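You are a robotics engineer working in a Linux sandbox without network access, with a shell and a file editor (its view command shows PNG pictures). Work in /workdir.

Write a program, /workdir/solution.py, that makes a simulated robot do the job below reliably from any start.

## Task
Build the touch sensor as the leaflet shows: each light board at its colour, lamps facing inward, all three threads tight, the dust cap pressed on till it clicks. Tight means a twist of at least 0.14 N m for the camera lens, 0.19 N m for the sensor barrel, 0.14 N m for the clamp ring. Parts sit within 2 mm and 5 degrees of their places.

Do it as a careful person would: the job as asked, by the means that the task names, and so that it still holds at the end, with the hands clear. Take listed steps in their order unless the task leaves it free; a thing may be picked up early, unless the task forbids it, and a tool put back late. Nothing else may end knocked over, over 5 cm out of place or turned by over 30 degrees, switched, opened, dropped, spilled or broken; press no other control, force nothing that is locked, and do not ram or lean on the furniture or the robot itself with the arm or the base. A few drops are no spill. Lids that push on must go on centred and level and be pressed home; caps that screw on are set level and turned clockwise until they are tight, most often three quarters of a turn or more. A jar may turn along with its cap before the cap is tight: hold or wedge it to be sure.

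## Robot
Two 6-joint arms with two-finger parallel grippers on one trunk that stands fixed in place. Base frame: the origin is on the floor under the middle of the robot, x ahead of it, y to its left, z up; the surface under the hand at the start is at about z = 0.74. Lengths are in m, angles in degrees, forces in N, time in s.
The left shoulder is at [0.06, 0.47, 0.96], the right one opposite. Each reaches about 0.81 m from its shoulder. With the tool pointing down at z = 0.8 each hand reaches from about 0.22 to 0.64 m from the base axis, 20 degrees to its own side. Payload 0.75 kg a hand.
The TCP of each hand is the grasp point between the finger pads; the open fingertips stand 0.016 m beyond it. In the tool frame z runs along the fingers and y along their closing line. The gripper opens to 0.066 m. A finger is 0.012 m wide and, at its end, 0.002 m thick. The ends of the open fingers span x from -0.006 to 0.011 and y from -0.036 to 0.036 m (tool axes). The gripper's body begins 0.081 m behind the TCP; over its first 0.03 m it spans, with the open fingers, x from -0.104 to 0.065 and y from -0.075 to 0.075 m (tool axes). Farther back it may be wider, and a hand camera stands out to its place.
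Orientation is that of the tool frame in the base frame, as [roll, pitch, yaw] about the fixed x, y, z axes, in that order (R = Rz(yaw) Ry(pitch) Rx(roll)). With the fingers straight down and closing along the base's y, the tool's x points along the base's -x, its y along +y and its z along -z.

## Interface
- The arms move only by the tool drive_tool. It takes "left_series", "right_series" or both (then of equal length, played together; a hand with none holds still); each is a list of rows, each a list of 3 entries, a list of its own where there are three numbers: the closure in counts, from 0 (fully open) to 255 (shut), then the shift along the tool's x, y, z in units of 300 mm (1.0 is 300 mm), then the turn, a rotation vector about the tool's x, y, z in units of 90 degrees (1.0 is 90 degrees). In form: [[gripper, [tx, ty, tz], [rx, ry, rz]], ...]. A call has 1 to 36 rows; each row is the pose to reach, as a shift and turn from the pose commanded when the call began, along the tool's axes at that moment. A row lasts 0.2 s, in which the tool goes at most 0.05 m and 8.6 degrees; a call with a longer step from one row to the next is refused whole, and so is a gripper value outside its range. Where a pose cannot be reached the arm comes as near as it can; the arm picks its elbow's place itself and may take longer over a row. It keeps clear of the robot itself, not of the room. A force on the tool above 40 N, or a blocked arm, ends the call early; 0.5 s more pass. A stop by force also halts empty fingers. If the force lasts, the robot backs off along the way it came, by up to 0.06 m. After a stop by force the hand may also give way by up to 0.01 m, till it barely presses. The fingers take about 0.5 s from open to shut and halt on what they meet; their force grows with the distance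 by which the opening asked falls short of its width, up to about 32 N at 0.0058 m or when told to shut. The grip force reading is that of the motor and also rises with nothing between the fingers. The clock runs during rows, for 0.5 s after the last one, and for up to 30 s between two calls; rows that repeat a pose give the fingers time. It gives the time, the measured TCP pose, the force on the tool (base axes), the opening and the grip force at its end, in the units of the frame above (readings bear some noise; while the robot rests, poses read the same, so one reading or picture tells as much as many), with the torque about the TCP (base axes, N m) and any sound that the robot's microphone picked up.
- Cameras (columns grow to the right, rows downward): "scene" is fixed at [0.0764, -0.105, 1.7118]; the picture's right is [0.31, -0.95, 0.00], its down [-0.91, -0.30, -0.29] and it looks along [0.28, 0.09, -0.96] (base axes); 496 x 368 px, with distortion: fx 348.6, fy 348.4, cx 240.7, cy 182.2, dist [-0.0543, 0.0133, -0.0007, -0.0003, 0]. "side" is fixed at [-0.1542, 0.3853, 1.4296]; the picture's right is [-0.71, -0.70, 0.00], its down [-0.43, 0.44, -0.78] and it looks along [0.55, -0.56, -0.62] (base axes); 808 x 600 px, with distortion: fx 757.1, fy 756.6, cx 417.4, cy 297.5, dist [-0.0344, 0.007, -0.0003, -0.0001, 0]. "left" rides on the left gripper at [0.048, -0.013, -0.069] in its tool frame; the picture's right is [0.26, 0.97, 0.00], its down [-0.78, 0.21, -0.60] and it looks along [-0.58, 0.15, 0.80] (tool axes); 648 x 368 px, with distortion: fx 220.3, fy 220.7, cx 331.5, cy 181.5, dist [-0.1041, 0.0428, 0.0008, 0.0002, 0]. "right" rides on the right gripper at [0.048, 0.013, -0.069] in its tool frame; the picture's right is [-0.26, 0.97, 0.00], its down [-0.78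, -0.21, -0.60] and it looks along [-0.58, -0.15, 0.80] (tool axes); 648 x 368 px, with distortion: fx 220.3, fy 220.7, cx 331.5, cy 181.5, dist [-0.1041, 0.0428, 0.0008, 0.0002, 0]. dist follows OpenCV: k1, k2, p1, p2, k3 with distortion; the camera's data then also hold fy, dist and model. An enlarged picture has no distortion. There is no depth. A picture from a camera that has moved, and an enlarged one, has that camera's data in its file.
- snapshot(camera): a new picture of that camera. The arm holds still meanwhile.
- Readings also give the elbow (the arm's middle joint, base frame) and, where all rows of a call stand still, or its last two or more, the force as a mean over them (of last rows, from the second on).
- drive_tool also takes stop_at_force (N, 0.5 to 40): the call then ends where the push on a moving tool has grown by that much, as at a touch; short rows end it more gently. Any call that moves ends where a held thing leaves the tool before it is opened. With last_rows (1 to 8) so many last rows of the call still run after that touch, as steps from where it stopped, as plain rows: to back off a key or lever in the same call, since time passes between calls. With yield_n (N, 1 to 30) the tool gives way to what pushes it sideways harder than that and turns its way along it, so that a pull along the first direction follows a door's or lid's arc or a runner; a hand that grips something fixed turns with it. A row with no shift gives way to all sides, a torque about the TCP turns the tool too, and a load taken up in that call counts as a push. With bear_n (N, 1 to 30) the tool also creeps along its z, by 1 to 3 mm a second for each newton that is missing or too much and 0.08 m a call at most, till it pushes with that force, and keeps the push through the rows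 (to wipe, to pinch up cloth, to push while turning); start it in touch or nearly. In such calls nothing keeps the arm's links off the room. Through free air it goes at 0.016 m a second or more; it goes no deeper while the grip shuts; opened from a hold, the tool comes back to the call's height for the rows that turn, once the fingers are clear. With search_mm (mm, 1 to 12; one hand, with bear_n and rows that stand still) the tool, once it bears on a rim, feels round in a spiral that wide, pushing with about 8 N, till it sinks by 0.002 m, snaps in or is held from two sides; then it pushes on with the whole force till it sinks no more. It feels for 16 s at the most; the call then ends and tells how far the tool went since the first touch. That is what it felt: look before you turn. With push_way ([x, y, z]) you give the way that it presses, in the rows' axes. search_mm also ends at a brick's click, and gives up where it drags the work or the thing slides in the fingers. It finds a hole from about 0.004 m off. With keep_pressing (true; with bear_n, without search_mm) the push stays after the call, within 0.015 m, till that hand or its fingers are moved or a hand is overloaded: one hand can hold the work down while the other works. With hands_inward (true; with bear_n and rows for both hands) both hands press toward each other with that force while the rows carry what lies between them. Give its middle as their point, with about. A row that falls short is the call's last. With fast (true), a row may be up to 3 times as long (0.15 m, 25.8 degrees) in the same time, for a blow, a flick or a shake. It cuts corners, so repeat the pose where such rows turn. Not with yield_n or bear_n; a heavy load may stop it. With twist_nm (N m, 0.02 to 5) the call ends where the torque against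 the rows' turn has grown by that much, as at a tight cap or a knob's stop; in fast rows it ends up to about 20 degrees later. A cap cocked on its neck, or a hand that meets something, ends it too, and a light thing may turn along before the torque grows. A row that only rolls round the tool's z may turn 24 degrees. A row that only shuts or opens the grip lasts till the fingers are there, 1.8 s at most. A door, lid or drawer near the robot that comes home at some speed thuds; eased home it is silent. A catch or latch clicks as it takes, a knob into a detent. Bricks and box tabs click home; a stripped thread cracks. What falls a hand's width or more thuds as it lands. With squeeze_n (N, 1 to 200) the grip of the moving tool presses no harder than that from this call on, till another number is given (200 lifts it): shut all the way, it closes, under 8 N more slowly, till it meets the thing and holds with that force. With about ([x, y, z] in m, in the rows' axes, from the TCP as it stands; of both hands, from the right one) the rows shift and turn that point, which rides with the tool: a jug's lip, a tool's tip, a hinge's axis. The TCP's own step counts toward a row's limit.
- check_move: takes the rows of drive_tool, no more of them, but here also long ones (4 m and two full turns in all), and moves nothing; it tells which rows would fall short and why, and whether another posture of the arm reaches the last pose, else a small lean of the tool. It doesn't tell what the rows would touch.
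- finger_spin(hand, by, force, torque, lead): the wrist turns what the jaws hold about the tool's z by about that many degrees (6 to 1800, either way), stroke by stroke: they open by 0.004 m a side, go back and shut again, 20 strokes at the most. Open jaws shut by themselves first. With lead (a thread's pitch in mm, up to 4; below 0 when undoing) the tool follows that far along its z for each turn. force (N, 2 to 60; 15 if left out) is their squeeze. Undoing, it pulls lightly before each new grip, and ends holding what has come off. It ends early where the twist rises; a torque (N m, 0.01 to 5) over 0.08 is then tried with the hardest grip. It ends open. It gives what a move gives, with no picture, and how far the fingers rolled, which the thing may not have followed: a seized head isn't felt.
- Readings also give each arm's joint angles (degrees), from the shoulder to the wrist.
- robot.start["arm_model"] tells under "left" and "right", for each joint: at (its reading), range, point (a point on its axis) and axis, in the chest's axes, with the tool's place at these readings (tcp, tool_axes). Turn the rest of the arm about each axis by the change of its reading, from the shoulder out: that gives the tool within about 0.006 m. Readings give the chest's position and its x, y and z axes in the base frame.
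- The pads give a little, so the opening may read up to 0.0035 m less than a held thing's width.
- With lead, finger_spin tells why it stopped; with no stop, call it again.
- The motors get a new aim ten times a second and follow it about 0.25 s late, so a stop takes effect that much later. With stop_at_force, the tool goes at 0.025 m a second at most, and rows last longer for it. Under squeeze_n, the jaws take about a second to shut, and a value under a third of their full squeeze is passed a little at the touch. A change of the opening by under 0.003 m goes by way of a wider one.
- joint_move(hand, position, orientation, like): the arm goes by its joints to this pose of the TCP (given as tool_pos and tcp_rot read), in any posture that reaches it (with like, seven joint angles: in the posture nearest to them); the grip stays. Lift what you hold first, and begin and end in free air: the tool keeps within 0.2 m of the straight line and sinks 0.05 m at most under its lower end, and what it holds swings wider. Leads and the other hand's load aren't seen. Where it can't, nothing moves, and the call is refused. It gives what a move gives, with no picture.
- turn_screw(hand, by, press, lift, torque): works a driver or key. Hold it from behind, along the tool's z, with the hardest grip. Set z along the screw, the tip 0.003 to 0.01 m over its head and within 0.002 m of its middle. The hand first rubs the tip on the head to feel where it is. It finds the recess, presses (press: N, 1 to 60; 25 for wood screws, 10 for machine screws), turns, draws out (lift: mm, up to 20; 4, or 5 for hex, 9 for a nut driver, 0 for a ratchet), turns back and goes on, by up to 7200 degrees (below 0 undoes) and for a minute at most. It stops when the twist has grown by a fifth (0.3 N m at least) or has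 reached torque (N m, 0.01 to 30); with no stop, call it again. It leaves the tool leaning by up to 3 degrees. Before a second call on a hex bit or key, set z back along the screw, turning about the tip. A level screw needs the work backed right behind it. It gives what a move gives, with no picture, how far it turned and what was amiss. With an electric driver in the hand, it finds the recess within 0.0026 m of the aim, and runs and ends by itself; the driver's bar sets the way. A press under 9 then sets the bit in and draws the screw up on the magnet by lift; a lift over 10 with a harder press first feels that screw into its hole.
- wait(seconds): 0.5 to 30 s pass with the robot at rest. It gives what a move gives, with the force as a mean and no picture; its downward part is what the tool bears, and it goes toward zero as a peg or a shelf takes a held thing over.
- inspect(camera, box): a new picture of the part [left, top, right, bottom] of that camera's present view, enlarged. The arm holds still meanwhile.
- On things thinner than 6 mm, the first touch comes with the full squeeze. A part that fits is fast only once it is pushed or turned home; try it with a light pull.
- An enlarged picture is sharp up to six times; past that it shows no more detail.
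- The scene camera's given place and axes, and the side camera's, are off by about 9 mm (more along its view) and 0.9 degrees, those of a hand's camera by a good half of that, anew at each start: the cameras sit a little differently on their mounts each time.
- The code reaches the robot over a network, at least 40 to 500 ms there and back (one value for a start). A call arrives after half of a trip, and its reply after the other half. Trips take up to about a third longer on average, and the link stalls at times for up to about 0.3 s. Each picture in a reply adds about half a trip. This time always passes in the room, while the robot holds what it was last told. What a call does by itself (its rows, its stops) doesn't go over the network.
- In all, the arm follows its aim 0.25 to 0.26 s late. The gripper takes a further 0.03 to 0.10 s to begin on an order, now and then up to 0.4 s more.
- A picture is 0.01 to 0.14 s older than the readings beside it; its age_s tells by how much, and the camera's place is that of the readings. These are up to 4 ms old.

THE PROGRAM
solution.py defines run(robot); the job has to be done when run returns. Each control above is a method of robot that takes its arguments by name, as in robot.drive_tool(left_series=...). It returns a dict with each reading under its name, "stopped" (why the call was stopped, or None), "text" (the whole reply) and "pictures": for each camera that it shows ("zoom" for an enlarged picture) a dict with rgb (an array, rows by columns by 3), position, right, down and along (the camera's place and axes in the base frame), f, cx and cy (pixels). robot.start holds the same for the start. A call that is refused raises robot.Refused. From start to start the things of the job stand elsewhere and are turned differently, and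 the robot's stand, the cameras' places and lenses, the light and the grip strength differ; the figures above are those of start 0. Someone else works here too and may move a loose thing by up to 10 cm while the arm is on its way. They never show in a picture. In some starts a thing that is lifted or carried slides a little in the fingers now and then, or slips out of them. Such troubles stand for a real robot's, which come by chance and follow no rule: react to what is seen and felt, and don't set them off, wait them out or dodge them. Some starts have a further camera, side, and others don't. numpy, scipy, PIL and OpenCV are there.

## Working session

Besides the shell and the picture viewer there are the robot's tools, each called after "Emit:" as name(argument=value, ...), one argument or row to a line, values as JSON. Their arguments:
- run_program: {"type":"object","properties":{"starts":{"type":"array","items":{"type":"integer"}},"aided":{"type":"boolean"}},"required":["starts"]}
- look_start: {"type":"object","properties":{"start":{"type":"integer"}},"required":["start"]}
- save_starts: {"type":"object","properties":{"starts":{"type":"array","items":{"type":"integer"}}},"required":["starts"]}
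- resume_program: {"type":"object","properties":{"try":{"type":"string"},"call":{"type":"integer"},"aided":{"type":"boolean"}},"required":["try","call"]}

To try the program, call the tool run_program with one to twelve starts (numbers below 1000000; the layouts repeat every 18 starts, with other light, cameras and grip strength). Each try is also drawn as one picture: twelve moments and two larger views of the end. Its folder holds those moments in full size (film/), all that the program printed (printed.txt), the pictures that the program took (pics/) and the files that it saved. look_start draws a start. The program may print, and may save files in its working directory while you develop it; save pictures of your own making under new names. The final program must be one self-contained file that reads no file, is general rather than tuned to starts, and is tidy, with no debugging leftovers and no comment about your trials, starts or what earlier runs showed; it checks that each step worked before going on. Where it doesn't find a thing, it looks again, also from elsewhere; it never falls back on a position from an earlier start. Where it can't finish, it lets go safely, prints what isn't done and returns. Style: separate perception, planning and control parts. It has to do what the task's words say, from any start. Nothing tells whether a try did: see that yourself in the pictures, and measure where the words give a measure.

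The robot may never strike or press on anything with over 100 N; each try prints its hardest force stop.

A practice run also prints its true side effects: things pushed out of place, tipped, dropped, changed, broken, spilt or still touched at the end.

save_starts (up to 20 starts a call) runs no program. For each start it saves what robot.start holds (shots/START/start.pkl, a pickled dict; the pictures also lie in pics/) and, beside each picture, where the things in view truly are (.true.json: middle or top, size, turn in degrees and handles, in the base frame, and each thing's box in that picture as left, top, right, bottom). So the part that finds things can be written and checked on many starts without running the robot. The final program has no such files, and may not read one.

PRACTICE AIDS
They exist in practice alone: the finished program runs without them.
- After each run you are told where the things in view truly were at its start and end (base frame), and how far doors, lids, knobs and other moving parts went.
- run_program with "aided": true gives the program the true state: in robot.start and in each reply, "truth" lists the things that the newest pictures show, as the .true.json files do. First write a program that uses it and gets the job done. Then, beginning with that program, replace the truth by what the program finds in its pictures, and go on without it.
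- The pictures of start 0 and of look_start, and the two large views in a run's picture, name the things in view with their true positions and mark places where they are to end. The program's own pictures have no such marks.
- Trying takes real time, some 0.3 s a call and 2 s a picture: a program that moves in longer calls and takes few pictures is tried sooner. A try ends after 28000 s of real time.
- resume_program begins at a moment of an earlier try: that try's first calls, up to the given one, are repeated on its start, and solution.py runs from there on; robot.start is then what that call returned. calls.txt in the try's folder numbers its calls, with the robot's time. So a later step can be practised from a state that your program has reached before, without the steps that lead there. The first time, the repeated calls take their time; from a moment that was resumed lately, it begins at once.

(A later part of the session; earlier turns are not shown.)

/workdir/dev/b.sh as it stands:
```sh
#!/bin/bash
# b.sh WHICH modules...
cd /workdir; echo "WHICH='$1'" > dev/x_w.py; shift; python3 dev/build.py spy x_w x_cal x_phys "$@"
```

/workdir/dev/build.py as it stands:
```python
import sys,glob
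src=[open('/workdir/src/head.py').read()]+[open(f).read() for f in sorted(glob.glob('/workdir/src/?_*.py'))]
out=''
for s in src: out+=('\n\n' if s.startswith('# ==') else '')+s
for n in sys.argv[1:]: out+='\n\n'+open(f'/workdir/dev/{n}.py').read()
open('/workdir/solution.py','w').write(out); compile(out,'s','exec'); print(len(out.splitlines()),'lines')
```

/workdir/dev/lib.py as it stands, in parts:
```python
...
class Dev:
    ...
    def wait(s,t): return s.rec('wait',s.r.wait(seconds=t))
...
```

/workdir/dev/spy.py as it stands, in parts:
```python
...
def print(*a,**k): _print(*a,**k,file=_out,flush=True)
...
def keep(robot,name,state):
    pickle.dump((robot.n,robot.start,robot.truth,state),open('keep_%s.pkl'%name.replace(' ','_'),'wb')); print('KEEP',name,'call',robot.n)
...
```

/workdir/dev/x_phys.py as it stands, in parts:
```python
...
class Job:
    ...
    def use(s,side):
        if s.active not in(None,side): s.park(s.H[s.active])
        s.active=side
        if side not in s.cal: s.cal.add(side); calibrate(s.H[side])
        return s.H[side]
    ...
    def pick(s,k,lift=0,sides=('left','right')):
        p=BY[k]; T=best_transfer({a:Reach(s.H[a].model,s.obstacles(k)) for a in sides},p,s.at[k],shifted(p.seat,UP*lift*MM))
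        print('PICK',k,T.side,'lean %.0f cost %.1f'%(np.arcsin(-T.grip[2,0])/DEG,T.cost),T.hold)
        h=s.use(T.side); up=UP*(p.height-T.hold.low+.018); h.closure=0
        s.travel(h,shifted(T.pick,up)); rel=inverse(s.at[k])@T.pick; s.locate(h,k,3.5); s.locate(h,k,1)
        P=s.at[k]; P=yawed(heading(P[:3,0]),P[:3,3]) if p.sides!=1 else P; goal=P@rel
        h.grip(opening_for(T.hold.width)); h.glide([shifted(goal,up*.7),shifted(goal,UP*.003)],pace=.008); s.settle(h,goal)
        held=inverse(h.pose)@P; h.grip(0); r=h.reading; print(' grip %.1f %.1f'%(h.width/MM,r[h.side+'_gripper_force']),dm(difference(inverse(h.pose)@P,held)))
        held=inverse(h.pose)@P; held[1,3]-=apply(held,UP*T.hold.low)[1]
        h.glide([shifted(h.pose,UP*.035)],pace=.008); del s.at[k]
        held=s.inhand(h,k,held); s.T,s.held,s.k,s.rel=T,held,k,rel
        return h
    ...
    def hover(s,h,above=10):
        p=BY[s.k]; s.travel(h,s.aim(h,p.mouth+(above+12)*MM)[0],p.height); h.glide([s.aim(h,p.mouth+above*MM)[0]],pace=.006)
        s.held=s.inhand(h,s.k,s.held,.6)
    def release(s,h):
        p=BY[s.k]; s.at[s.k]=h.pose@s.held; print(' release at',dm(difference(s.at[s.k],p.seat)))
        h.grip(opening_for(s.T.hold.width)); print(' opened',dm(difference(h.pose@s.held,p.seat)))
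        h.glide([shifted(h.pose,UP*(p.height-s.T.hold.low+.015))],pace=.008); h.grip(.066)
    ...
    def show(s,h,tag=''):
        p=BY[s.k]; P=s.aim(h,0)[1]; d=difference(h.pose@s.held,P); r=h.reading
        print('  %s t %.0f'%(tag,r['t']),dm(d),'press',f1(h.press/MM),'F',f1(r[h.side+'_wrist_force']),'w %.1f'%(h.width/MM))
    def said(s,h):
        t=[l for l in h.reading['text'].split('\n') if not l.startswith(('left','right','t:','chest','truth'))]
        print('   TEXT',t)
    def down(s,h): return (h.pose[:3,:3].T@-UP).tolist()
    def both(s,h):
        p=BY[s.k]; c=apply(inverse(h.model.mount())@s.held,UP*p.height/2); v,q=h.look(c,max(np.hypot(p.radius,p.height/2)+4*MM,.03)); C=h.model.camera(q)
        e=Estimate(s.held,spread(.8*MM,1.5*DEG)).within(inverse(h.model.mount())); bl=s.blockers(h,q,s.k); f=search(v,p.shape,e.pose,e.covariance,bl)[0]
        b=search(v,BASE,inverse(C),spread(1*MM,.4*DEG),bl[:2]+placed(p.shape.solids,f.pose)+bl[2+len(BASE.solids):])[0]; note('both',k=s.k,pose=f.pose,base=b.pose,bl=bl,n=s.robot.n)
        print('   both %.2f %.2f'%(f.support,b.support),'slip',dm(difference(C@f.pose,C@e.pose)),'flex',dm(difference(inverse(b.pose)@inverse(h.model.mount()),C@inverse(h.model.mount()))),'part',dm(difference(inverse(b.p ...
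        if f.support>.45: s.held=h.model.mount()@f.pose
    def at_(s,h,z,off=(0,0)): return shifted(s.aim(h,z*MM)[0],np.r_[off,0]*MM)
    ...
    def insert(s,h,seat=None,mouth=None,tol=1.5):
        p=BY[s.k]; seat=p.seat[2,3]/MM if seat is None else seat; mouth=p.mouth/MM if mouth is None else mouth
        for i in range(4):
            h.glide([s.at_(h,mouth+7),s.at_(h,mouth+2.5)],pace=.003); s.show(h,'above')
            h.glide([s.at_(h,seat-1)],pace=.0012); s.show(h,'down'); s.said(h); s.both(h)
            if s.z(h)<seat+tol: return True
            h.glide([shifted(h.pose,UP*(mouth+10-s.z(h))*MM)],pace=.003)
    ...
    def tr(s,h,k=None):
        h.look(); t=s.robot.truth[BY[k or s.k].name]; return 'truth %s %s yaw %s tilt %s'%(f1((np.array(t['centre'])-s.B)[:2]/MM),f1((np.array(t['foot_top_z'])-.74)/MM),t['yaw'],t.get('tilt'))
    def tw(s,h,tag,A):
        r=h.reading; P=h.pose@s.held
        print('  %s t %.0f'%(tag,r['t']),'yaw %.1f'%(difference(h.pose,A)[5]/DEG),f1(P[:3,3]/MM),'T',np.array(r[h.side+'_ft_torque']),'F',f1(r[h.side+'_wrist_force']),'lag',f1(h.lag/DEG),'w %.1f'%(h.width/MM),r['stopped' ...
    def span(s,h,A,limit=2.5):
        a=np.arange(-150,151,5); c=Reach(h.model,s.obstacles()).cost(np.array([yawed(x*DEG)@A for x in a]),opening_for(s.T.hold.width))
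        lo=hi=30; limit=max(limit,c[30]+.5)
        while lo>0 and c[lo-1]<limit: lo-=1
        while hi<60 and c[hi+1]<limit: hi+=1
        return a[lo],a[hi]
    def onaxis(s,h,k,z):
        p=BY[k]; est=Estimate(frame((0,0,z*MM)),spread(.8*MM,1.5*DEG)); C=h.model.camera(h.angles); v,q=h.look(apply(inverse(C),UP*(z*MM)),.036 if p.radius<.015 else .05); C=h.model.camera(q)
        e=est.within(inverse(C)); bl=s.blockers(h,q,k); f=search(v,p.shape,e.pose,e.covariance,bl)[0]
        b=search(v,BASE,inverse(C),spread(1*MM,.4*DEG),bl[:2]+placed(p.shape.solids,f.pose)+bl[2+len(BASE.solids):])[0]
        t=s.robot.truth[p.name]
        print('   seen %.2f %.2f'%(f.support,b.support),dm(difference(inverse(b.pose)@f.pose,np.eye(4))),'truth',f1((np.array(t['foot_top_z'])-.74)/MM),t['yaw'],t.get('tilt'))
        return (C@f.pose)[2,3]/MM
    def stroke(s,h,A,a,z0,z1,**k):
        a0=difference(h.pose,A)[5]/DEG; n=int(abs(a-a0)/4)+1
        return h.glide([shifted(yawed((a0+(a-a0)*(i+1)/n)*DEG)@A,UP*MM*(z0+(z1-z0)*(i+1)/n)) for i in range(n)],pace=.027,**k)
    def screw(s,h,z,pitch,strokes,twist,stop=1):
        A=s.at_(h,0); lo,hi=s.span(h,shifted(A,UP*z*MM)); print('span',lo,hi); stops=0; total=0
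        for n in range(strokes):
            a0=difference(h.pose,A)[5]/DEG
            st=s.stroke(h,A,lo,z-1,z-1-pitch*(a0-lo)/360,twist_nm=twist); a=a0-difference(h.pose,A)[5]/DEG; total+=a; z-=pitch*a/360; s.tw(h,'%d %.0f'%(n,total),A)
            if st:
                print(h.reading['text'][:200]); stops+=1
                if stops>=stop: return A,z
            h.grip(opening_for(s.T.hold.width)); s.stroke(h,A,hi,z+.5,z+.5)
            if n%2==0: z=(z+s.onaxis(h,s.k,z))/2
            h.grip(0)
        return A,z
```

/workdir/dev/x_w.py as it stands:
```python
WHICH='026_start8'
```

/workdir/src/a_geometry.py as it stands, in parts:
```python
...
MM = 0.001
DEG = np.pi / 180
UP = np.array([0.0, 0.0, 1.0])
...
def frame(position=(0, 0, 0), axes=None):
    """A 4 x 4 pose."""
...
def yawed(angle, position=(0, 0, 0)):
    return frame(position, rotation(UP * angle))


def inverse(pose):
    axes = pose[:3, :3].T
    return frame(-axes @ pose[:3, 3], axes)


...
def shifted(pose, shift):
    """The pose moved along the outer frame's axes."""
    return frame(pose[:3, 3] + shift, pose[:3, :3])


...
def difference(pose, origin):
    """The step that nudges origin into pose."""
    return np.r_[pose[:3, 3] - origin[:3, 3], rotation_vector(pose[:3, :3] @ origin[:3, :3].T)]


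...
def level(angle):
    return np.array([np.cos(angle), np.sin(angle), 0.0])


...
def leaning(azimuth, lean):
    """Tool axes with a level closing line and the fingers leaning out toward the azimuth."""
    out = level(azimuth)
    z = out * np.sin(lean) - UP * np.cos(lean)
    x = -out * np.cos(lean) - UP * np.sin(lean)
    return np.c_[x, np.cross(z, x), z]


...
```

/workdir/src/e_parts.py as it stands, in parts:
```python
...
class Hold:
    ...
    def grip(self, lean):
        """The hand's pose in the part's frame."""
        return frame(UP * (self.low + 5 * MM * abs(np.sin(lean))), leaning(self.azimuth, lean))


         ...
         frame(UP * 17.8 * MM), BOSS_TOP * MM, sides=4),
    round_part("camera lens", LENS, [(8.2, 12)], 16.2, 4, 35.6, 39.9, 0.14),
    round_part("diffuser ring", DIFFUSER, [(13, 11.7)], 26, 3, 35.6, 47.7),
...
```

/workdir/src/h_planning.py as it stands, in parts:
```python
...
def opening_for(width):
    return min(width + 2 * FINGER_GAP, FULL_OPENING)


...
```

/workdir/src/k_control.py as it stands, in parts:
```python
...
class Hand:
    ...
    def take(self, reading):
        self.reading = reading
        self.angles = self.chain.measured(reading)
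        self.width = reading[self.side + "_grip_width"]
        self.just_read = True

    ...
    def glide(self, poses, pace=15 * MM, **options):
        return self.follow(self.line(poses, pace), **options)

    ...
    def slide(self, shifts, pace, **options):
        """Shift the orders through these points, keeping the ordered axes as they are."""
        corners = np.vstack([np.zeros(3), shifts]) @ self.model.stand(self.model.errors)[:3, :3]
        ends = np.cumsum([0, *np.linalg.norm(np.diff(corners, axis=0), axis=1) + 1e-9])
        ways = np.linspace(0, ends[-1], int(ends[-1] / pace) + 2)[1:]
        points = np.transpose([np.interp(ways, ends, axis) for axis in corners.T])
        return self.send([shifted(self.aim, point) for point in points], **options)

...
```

View /workdir/runs/028_start8/film.png

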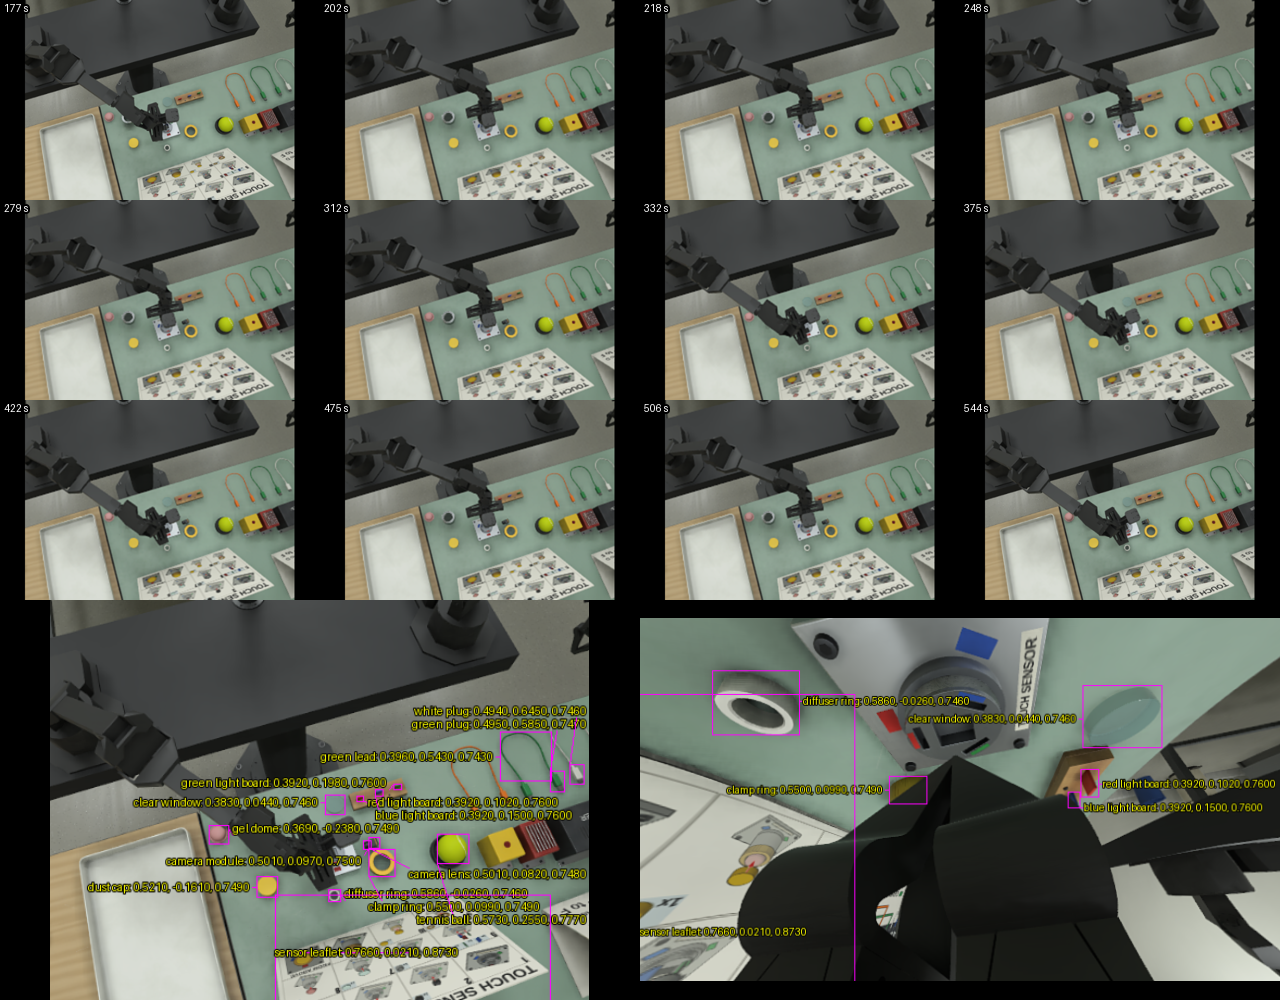

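```bash
cd /workdir; python3 - <<'E'
p='src/e_parts.py'; s=open(p).read()
s=s.replace('''        """The hand's pose in the part's frame."""
        return frame(UP * (self.low + 5 * MM * abs(np.sin(lean))), leaning(self.azimuth, lean))
''','''        """The hand's pose in the part's frame; leaning fingers bring their lowest corner near its axis."""
        ahead = level(self.azimuth) * 3.5 * MM * np.clip(lean / (25 * DEG), -1, 1)
        return frame(ahead + UP * (self.low + 5 * MM * abs(np.sin(lean))), leaning(self.azimuth, lean))
''')
s=s.replace('''LENS, [(8.2, 12)], 16.2, 4, 35.6, 39.9, 0.14)''','''LENS, [(8.2, 12)], 16.2, 3.2, 35.6, 39.9, 0.14)''')
open(p,'w').write(s)
p='dev/x_phys.py'; s=open(p).read()
i=s.index('    def screw(s')
s=s[:i]+'''    def screw(s,h,z,pitch,strokes,twist,stop=1,squeeze=14):
        A=s.at_(h,0); lo,hi=s.span(h,shifted(A,UP*z*MM)); print('span',lo,hi); stops=0; total=0; h.grip(0,squeeze_n=squeeze)
        for n in range(strokes):
            a0=difference(h.pose,A)[5]/DEG
            st=s.stroke(h,A,lo,z-1,z-1-pitch*(a0-lo)/360,twist_nm=twist); a=a0-difference(h.pose,A)[5]/DEG; total+=a; z-=pitch*a/360; s.tw(h,'%d %.0f'%(n,total),A)
            if h.width<.008: raise Exception('lost')
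            if st: stops+=1
            s.regrip(h,A,hi,z)
            if n%2==0 or st: z=(z+s.onaxis(h,s.k,z))/2
            h.grip(0)
            if stops>=stop: break
        return A,z
    def regrip(s,h,A,hi,z):
        h.grip(opening_for(s.T.hold.width)); s.stroke(h,A,hi,z+2,z+3); d=difference(shifted(yawed(hi*DEG)@A,UP*z*MM),h.pose)
        if d[2]<-.8*MM: h.slide([d[:3]*[.7,.7,1]],2*MM)
    def probe(s,h,A,z,squeezes,step=3,n=5):
        for sq in squeezes:
            h.grip(0,squeeze_n=sq); print('squeeze',sq,h.reading[h.side+'_gripper_force'],s.tr(h))
            for i in range(n):
                a0=difference(h.pose,A)[5]/DEG; s.stroke(h,A,a0-step,z-1,z-1); s.tw(h,'probe',A)
            h.take(s.robot.wait(seconds=10)); s.tw(h,'wait',A); print(s.tr(h))
    def feel(s,h,zs):
        for z in zs:
            h.glide([s.at_(h,z)],pace=.0012); s.show(h,'feel %.0f'%z); s.said(h)
            if s.z(h)>z+3: break
        s.both(h); print(s.tr(h))
'''
s=s.replace("""        print('   TEXT',t)""","""        if t: print('   TEXT',t)""")
s=s.replace("""[l for l in r['text'].split('\\n') if 'sound' in l or 'heard' in l] or '')""","""[l[:120] for l in r['text'].split('\\n') if not l.startswith(('left','right','t:','chest','truth'))] or '')""")
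s=s.replace("held=inverse(h.pose)@P; h.grip(0);","held=inverse(h.pose)@P; h.grip(0,squeeze_n=20);")
open(p,'w').write(s)
E
cat > dev/x_1.py <<'E'
def go(robot):
    J=Job(robot); kind={(50,0):'lens',(45,5):'boards',(45,10):'barrel'}[(round(J.B[0]*100),round(J.B[1]*100))]
    J.use('left')
    if kind!='barrel': J.use('right')
    keep(robot,'cal',J)
    if kind=='lens':
        h=J.pick('module'); J.hover(h); J.both(h)
        if not J.insert(h): return
        J.release(h); keep(robot,'module',J)
        h=J.pick('lens'); J.hover(h); J.both(h); J.insert(h,38)
        J.A,J.zz=J.screw(h,38,.5,22,.1); keep(robot,'tight',J); J.probe(h,J.A,J.zz,(14,22,200))
    if kind=='boards':
        for k in('red','green','blue'):
            h=J.pick(k); J.hover(h); J.both(h); h.glide([J.at_(h,33),J.at_(h,28)],pace=.003); J.feel(h,(22,18,15,12,9,6)); J.release(h); print(J.tr(h)); keep(robot,k,J)
    if kind=='barrel':
        h=J.pick('barrel',sides=('left',)); J.hover(h); J.both(h); J.feel(h,(40,30,25,22,19,16,13)); keep(robot,'on',J)
        J.A,J.zz=J.screw(h,J.z(h),1,16,.12,squeeze=8); keep(robot,'tight',J); J.probe(h,J.A,J.zz,(8,14,22,200))
E
dev/b.sh none x_1
```

```text
1320 lines
```

Emit:
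run_program(
  starts=[8,11,9],
  aided=true,
)

```text
start 8: the program ran to its end; ended at 591 s after 234 calls; force stops 0; side effects: ts lens is still touched; picture: runs/029_start8/film.png
truly, at the start (base frame, m): camera module middle [0.35, -0.057, 0.751], turned 165.0 degrees; diffuser ring middle [0.586, -0.026, 0.746], turned 165.0 degrees; red light board middle [0.392, 0.102, 0.76], turned -90.0 degrees; green light board middle [0.392, 0.198, 0.76], turned -90.0 degrees; blue light board middle [0.392, 0.15, 0.76], turned -90.0 degrees; clear window middle [0.383, 0.044, 0.746], turned -87.0 degrees; gel dome middle [0.369, -0.238, 0.749], turned 180.0 degrees; camera lens middle [0.474, -0.229, 0.746], turned -177.0 degrees; sensor barrel middle [0.406, -0.152, 0.761], turned -76.0 degrees; clamp ring middle [0.55, 0.099, 0.749], turned -60.0 degrees; dust cap middle [0.521, -0.161, 0.749], turned 170.0 degrees; tennis ball middle [0.573, 0.255, 0.777], turned -90.0 degrees; orange plug middle [0.494, 0.358, 0.746], turned -90.0 degrees; orange lead middle [0.396, 0.4, 0.743]; orange plug middle [0.494, 0.442, 0.746], turned -90.0 degrees
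truly, at the end (base frame, m): camera module middle [0.498, 0.0, 0.769], turned 87.0 degrees; diffuser ring middle [0.586, -0.026, 0.746], turned 165.0 degrees; red light board middle [0.392, 0.102, 0.76], turned -90.0 degrees; green light board middle [0.392, 0.198, 0.76], turned -90.0 degrees; blue light board middle [0.392, 0.15, 0.76], turned -90.0 degrees; clear window middle [0.383, 0.044, 0.746], turned -87.0 degrees; gel dome middle [0.369, -0.238, 0.749], turned 180.0 degrees; camera lens middle [0.498, -0.001, 0.782], turned 7.0 degrees; sensor barrel middle [0.406, -0.152, 0.761], turned -76.0 degrees; clamp ring middle [0.55, 0.099, 0.749], turned -60.0 degrees; dust cap middle [0.521, -0.161, 0.749], turned 170.0 degrees; sensor leaflet middle [0.766, 0.021, 0.873], turned -90.0 degrees; tennis ball middle [0.573, 0.255, 0.777], turned -90.0 degrees; green lead middle [0.396, 0.543, 0.743]; green plug middle [0.495, 0.585, 0.747], turned -90.0 degrees; white plug middle [0.494, 0.645, 0.746], turned -90.0 degrees
real 905 s, cpu 10 s

start 11: the program ran to its end; ended at 222 s after 119 calls; force stops 0; side effects: none; picture: runs/029_start11/film.png
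truly, at the start (base frame, m): camera module middle [0.38, 0.271, 0.751], turned -83.0 degrees; diffuser ring middle [0.377, 0.157, 0.746], turned 157.0 degrees; red light board middle [0.342, 0.152, 0.76], turned -90.0 degrees; green light board middle [0.342, 0.248, 0.76], turned -90.0 degrees; blue light board middle [0.342, 0.2, 0.76], turned -90.0 degrees; clear window middle [0.278, -0.124, 0.746], turned 85.0 degrees; gel dome middle [0.368, -0.135, 0.749], turned 93.0 degrees; camera lens middle [0.564, 0.031, 0.746], turned -127.0 degrees; sensor barrel middle [0.418, 0.337, 0.761], turned 59.0 degrees; clamp ring middle [0.421, -0.055, 0.749], turned 165.0 degrees; dust cap middle [0.469, -0.167, 0.749], turned 20.0 degrees; tennis ball middle [0.523, 0.305, 0.777], turned -90.0 degrees; orange plug middle [0.444, 0.408, 0.746], turned -90.0 degrees; orange lead middle [0.346, 0.45, 0.743]; orange plug middle [0.444, 0.492, 0.746], turned -90.0 degrees; green plug middle [0.445, 0.551, 0.747], turned -90.0 degrees
truly, at the end (base frame, m): camera module middle [0.38, 0.271, 0.751], turned -83.0 degrees; diffuser ring middle [0.377, 0.157, 0.746], turned 157.0 degrees; red light board middle [0.464, 0.05, 0.772], turned -90.0 degrees; green light board middle [0.44, 0.064, 0.772], turned 30.0 degrees; blue light board middle [0.439, 0.036, 0.772], turned 150.0 degrees; clear window middle [0.278, -0.124, 0.746], turned 85.0 degrees; gel dome middle [0.368, -0.135, 0.749], turned 93.0 degrees; camera lens middle [0.564, 0.031, 0.746], turned -127.0 degrees; sensor barrel middle [0.418, 0.337, 0.761], turned 59.0 degrees; clamp ring middle [0.421, -0.055, 0.749], turned 165.0 degrees; dust cap middle [0.469, -0.167, 0.749], turned 20.0 degrees; sensor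 leaflet middle [0.713, 0.066, 0.873], turned -85.0 degrees; tennis ball middle [0.523, 0.305, 0.777], turned -90.0 degrees; orange plug middle [0.444, 0.408, 0.746], turned -90.0 degrees; white cloth tray middle [0.508, -0.375, 0.757], turned -90.0 degrees; orange lead middle [0.346, 0.45, 0.743]
real 245 s, cpu 7 s

start 9: the program ran to its end; ended at 332 s after 120 calls; force stops 0; side effects: ts barrel is still touched; picture: runs/029_start9/film.png
truly, at the start (base frame, m): camera module middle [0.402, 0.3, 0.751], turned 57.0 degrees; diffuser ring middle [0.503, -0.064, 0.746], turned 69.0 degrees; red light board middle [0.342, 0.202, 0.76], turned -90.0 degrees; green light board middle [0.342, 0.298, 0.76], turned -90.0 degrees; blue light board middle [0.342, 0.25, 0.76], turned -90.0 degrees; clear window middle [0.359, -0.002, 0.746], turned -160.0 degrees; gel dome middle [0.352, -0.09, 0.749], turned 13.0 degrees; camera lens middle [0.378, 0.101, 0.746], turned 98.0 degrees; sensor barrel middle [0.315, 0.113, 0.761], turned 177.0 degrees; clamp ring middle [0.484, 0.2, 0.749], turned 76.0 degrees; dust cap middle [0.435, -0.092, 0.749], turned -132.0 degrees; tennis ball middle [0.523, 0.355, 0.777], turned -90.0 degrees; orange plug middle [0.444, 0.458, 0.746], turned -90.0 degrees; orange lead middle [0.346, 0.5, 0.743]; orange plug middle [0.444, 0.542, 0.746], turned -90.0 degrees; green plug middle [0.445, 0.601, 0.747], turned -90.0 degrees
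truly, at the end (base frame, m): camera module middle [0.402, 0.3, 0.751], turned 57.0 degrees; diffuser ring middle [0.503, -0.064, 0.746], turned 69.0 degrees; red light board middle [0.342, 0.202, 0.76], turned -90.0 degrees; green light board middle [0.342, 0.298, 0.76], turned -90.0 degrees; blue light board middle [0.342, 0.25, 0.76], turned -90.0 degrees; clear window middle [0.359, -0.002, 0.746], turned -160.0 degrees; gel dome middle [0.352, -0.09, 0.749], turned 13.0 degrees; camera lens middle [0.378, 0.101, 0.746], turned 98.0 degrees; sensor barrel middle [0.448, 0.1, 0.777], turned -162.0 degrees; clamp ring middle [0.484, 0.2, 0.749], turned 76.0 degrees; dust cap middle [0.435, -0.092, 0.749], turned -132.0 degrees; sensor leaflet middle [0.71, 0.107, 0.873], turned -102.0 degrees; tennis ball middle [0.523, 0.355, 0.777], turned -90.0 degrees; orange plug middle [0.444, 0.458, 0.746], turned -90.0 degrees; orange lead middle [0.346, 0.5, 0.743]; white cloth tray middle [0.508, -0.325, 0.757], turned -90.0 degrees
real 446 s, cpu 5 s
```

```bash
cd /workdir; sed -n '/KEEP cal/,$p' runs/029_start8/out.txt | grep -v -E "travel|locate" | cut -c1-220
```

```text
KEEP cal call 47
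PICK module left lean 35 cost 0.7 Hold(azimuth=0, width=0.0178, low=0.011)
 settle 0 [-1.7 -0.8  0.9][-0.   0.4 -0.1]
 grip 16.9 17.5 [ 0.1  0.3 -0.5][0.  0.1 0.2]
 inhand module 0.80 84 [-0.3 -0.1  0.3][ 0.2 -0.7 -0.2] sd [0.8 0.4 1.5][2.1 2.4 2. ] w 16.9
 inhand module 0.72 85 [ 0.3  0.1 -0. ][-0.4  0.8 -0.1] sd [0.8 0.4 1.5][2.  2.4 2. ] w 16.9
   both 0.87 0.85 slip [ 0.3 -0.1 -0.1][-0.  -0.8  1.2] flex [ 0.4 -0.1 -0.2][ 0.1  0.  -0.1] part [ 1.5 -0.4 34.7][ 1.  -1.1  1.3]
  above t 132 [ 0.2  1.4 25.8][ 0.2 -0.1  0.2] press [ 0.1 -0.4  0.6] F [-19.8  13.9   5.8] w 16.9
  down t 135 [ 0.7 -0.1 18. ][-0.  -0.2  0. ] press [-0.3 -0.  -1. ] F [-22.5  18.6   7.4] w 16.9
   both 0.87 0.85 slip [-0.1  0.1  0. ][ 0.   0.2 -0.1] flex [ 0.  -0.  -0.1][-0.1 -0.  -0. ] part [ 0.4 -0.  18. ][-0.1  0.1 -0.2]
 release at [0.4 0.  0.3][ 0.1  0.1 89.8]
 opened [ 1.8 -0.5  0.2][-0.3 -0.2 89.8]
KEEP module call 67
PICK lens right lean 30 cost 0.8 Hold(azimuth=0, width=0.0162, low=0.0032)
 settle 1 [-0.3  0.3  1. ][ 0.2  0.2 -0. ]
 grip 15.1 19.8 [-0.3 -1.8 -0.3][ 0.4  0.1 -0.3]
 inhand lens 0.60 76 [-0.6 -0.1  0.6][-0.   0.6  0. ] sd [1.  0.5 1.6][ 7.8  2.  13.1] w 15.1
 inhand lens 0.59 76 [-0.4 -0.   0.7][-0.2 -1.1  0.1] sd [1.  0.5 1.7][4.9 1.9 8.1] w 15.1
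   both 0.77 0.86 slip [ 0.1  0.1 -0.2][ 0.2 -0.4 -0. ] flex [0.  0.2 0.3][-0.   0.   0.1] part [-1.3  0.3 46.2][ 1.1 -0.1  0.2]
  above t 178 [-2.  -1.1 39.3][-0.1  0.3 -0. ] press [-0.  -0.  -0.2] F [-12.3 -10.4   2. ] w 15.1
  down t 180 [-0.1  0.8 37.9][-0.   0.1  0.2] press [1.1 0.4 0.4] F [-15.9 -14.4   4.5] w 15.1
   both 0.72 0.83 slip [-0.  -0.4  0.2][ 0.6 -0.8 -0. ] flex [0.2 0.  0.1][-0.   0.1  0.1] part [ 0.   0.8 38.2][ 0.6 -0.6  0.2]
span -85 15
  0 85 t 188 yaw -84.9 [ 0.7 -0.  37.6] T [ 0.28 -0.09  0.15] F [-16.9 -25.7   4.9] lag [-0.2  0.4  0.7  0.1 -0.2 -0.4] w 15.1  
   seen 0.78 0.84 [ 0.1  0.2 38.2][ 0.3 -0.8  0.1] truth [38. 50.] -88.0 0
  1 185 t 205 yaw -84.6 [ 0.6 -0.4 38.7] T [ 0.26 -0.18  0.18] F [-16.9 -23.6   4.4] lag [-0.3 -0.1  1.4  0.1 -0.7 -0.6] w 15.1  
  2 285 t 220 yaw -85.0 [-0.5 -0.1 37. ] T [ 0.34 -0.11  0.15] F [-15.9 -24.    2. ] lag [-0.2 -0.1  1.5  0.1 -0.6 -0.1] w 15.1  
   seen 0.78 0.85 [-0.   0.2 37.8][0.  0.3 0.1] truth [38. 50.] 75.0 0
  3 385 t 238 yaw -84.8 [-0.3 -0.3 37. ] T [ 0.35 -0.08  0.13] F [-16.3 -24.6   2.8] lag [-0.2 -0.1  1.6  0.  -0.6 -0.3] w 15.1  
  4 485 t 251 yaw -84.8 [-0.5 -0.4 37. ] T [ 0.34 -0.07  0.15] F [-17.6 -24.9   3.7] lag [-0.2 -0.1  1.6  0.2 -0.6 -0.3] w 15.1  
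   seen 0.75 0.85 [ 0.   0.  37.4][-0.  -0.   0.1] truth [38. 50.] -118.0 0
  5 586 t 268 yaw -85.0 [ 1.3 -0.2 37.1] T [ 0.16 -0.01  0.11] F [-11.2 -17.3   4.1] lag [-0.3  0.1  1.2  0.  -0.5 -0.3] w 15.1  
  6 686 t 284 yaw -84.7 [ 0.6  0.1 37.6] T [ 0.2  -0.15  0.2 ] F [-18.1 -25.4   3.5] lag [-0.3 -0.   1.3 -0.  -0.5 -0.5] w 15.1  
   seen 0.77 0.84 [ 0.1  0.2 37. ][ 0.2 -0.7  0.1] truth [37. 49.] 44.0 0
  7 786 t 300 yaw -84.8 [ 0.  -0.  36.5] T [ 0.26 -0.11  0.11] F [-17.6 -24.3   4. ] lag [-0.2 -0.1  1.6  0.  -0.7 -0.3] w 15.1  
  8 886 t 317 yaw -85.2 [-0.3 -0.1 35.1] T [ 0.3  -0.06  0.14] F [-17.5 -25.7   4. ] lag [-0.2  0.2  1.3  0.  -0.4 -0. ] w 15.1  
   seen 0.79 0.85 [ 0.2 -0.1 36.7][-0.3 -0.4  0.1] truth [37. 49.] -149.0 0
  9 986 t 332 yaw -85.1 [ 0.8 -0.1 36.3] T [ 0.26 -0.05  0.14] F [ -8.3 -13.2   5.4] lag [-0.3 -0.1  1.5  0.1 -0.7 -0.1] w 15.1  
  10 1087 t 349 yaw -84.7 [-0.1 -0.1 36.1] T [ 0.24 -0.2   0.25] F [-17.4 -25.8   2.7] lag [-0.3 -0.1  1.6  0.1 -0.7 -0.4] w 15.1  
   seen 0.77 0.85 [ 0.1 -0.1 36.3][ 0.1 -1.3  0.1] truth [36. 48.] 14.0 0
  11 1187 t 366 yaw -85.0 [ 0.8 -0.1 35.9] T [ 0.18 -0.09  0.19] F [-17.7 -27.1   4.6] lag [-0.3  0.2  0.8  0.2 -0.1 -0.6] w 15.1  
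  12 1287 t 383 yaw -84.9 [ 0.3 -0.  35.7] T [ 0.28 -0.08  0.22] F [-16.9 -26.3   3.2] lag [-0.2  0.1  1.1 -0.2 -0.2 -0.3] w 15.1  
   seen 0.81 0.86 [ 0.1 -0.2 36.3][ 0.3 -0.6  0.1] truth [36. 48.] 10.0 0
  13 1387 t 397 yaw -84.7 [ 0.9 -0.  35.9] T [ 0.29 -0.03  0.24] F [-17.8 -26.5   4.1] lag [-0.3  0.2  1.   0.  -0.3 -0.6] w 15.1  
  14 1487 t 411 yaw -84.8 [ 0.2  0.2 35.7] T [ 0.21 -0.01  0.15] F [-18.1 -25.5   5.2] lag [-0.3  0.5  0.2  0.3  0.4 -0.9] w 15.1  
   seen 0.79 0.86 [ 0.2 -0.1 36.2][ 0.1 -0.9  0.1] truth [36. 48.] 10.0 0
  15 1587 t 426 yaw -84.8 [ 0.1 -0.2 35.4] T [ 0.16 -0.28  0.22] F [-16.8 -25.7   2.1] lag [-0.2  0.2  1.1 -0.1 -0.2 -0.4] w 15.1  
  16 1688 t 442 yaw -84.8 [ 0.2 -0.  36.7] T [ 0.26 -0.08  0.17] F [-17.4 -25.6   2.9] lag [-0.2  0.   1.1 -0.1 -0.2 -0.4] w 15.1  
   seen 0.79 0.86 [ 0.3 -0.2 36.3][ 0.1 -0.6  0.1] truth [36. 48.] 13.0 0
  17 1788 t 460 yaw -84.9 [ 0.9 -0.1 35. ] T [ 0.3  -0.15  0.2 ] F [-17.1 -25.5   3.9] lag [-0.4  0.2  1.   0.3 -0.4 -0.5] w 15.1  
  18 1888 t 476 yaw -84.7 [-0.2  0.1 36.4] T [ 0.27 -0.15  0.2 ] F [-17.2 -25.1   3.8] lag [-0.2  0.2  0.8  0.1  0.1 -0.7] w 15.1  
   seen 0.83 0.85 [ 0.1 -0.2 36.2][ 0.3 -0.7  0. ] truth [36. 48.] 10.0 0
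  19 1988 t 492 yaw -85.0 [ 1.  -0.1 35.6] T [ 0.16 -0.21  0.25] F [-18.5 -26.4   4.4] lag [-0.3  0.5  0.4  0.1  0.1 -0.5] w 15.1  
  20 2088 t 508 yaw -84.7 [-0.2  0.3 37. ] T [ 0.22 -0.15  0.23] F [-17.9 -26.8   4.9] lag [-0.2 -0.   1.2 -0.1 -0.2 -0.4] w 15.1  
   seen 0.82 0.85 [ 0.1  0.  36.1][-0.1 -0.6  0.1] truth [36. 48.] 9.0 0
  21 2188 t 525 yaw -84.8 [-0.1 -0.1 34.6] T [ 0.25 -0.07  0.21] F [-17.4 -25.9   3.7] lag [-0.3  0.2  1.   0.2 -0.2 -0.5] w 15.1  
KEEP tight call 207
squeeze 14 11.5 truth [-1.  0.] [36. 48.] yaw 10.0 tilt 1
  probe t 536 yaw 12.7 [ 0.3 -0.2 35.5] T [-0.26  0.18  0.23] F [26.9 19.8 -6.2] lag [-0.3  3.2 -0.3 -0.1  0.5 -0.7] w 15.1  
  probe t 538 yaw 9.7 [ 0.3 -0.4 35.5] T [-0.08  0.28  0.22] F [26.6 19.3 -6.8] lag [-0.2  2.6  0.9  0.  -0.5 -0.7] w 15.1  
  probe t 539 yaw 6.8 [ 0.4 -0.1 35.7] T [-0.1  0.3  0.2] F [24.7 18.7 -6.6] lag [-0.3  3.2 -0.4 -0.2  0.6 -0.3] w 15.1  
  probe t 540 yaw 4.0 [ 0.4  0.1 35.7] T [-0.04  0.32  0.25] F [25.5 19.5 -6.5] lag [-0.2  3.  -0.2 -0.2  0.4 -0.4] w 15.1  
  probe t 542 yaw 1.4 [ 0.4 -0.3 35.8] T [-0.12  0.31  0.25] F [23.8 18.2 -6. ] lag [-0.3  3.1 -0.5 -0.2  0.8 -0.6] w 15.1  
  wait t 553 yaw 1.2 [ 0.2 -0.4 37.1] T [-0.04  0.11  0.15] F [13.3  9.8 -7.1] lag [-0.2  2.7  0.2 -0.2  0.2 -0.6] w 15.1  
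truth [-1.  0.] [38. 50.] yaw 9.0 tilt 0
squeeze 22 18.4 truth [-1.  0.] [38. 50.] yaw 9.0 tilt 0
  probe t 556 yaw -1.8 [ 0.5 -0.1 37.4] T [-0.07  0.23  0.23] F [19.6 14.3 -5.1] lag [-0.3  2.7  0.2 -0.   0.2 -0.7] w 14.8  
  probe t 557 yaw -4.5 [ 0.5  0.3 37.4] T [-0.12  0.28  0.23] F [23.3 16.7 -5.4] lag [-0.3  2.7 -0.1 -0.1  0.4 -0.8] w 14.8  
  probe t 558 yaw -7.5 [ 1.   0.9 37.1] T [-0.17  0.37  0.23] F [20.5 15.8 -5.1] lag [-0.3  3.1 -0.8 -0.3  1.  -0.1] w 15.1  
  probe t 560 yaw -10.1 [ 0.9  0.9 37. ] T [-0.12  0.26  0.27] F [21.9 17.  -5.6] lag [-0.3  2.9 -0.4  0.2  0.5 -1. ] w 15.1  
  probe t 561 yaw -12.9 [ 1.1  1.2 37. ] T [-0.17  0.35  0.24] F [19.8 15.4 -5.3] lag [-0.3  3.  -0.9  0.   0.9 -0.7] w 15.1  
  wait t 572 yaw -13.1 [ 0.9  0.9 38. ] T [-0.01  0.19  0.15] F [10.8  6.8 -4.9] lag [-0.3  2.8 -0.5 -0.2  0.7 -0.3] w 15.1  
truth [-1.  1.] [39. 51.] yaw 7.0 tilt 2
squeeze 200 32.3 truth [0. 1.] [39. 52.] yaw 7.0 tilt 2
  probe t 575 yaw -16.1 [ 1.   0.8 38.3] T [-0.07  0.2   0.21] F [22.7 17.5 -4.8] lag [-0.4  2.6 -0.1  0.4  0.3 -1.1] w 14.8  
  probe t 576 yaw -19.0 [ 0.8  1.  37.7] T [-0.2   0.26  0.23] F [18.6 15.  -1.8] lag [-0.3  2.1 -0.4  0.3  0.5 -0.9] w 14.8  
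  probe t 578 yaw -22.1 [ 0.9  0.9 37.6] T [0.06 0.02 0.11] F [12.2  9.8 -5.6] lag [-0.2  2.6 -0.3 -0.2  0.3 -0.4] w 14.8  
  probe t 579 yaw -25.0 [ 0.9  0.6 37.5] T [-0.18  0.28  0.2 ] F [18.9 17.4 -2.6] lag [-0.3  2.3 -0.3  0.1  0.5 -0.7] w 14.8  
  probe t 580 yaw -27.9 [ 0.7  0.5 36.1] T [-0.14  0.19  0.18] F [14.7 12.3  2.9] lag [-0.2  0.7 -0.  -0.2 -0.  -0.5] w 14.8  
  wait t 591 yaw -28.1 [ 0.1 -0.2 35. ] T [-0.05  0.08  0.1 ] F [9.2 5.8 1.1] lag [-0.2  0.6  0.3 -0.3 -0.2 -0.4] w 14.8  
truth [-1. -1.] [36. 49.] yaw 7.0 tilt 1
```

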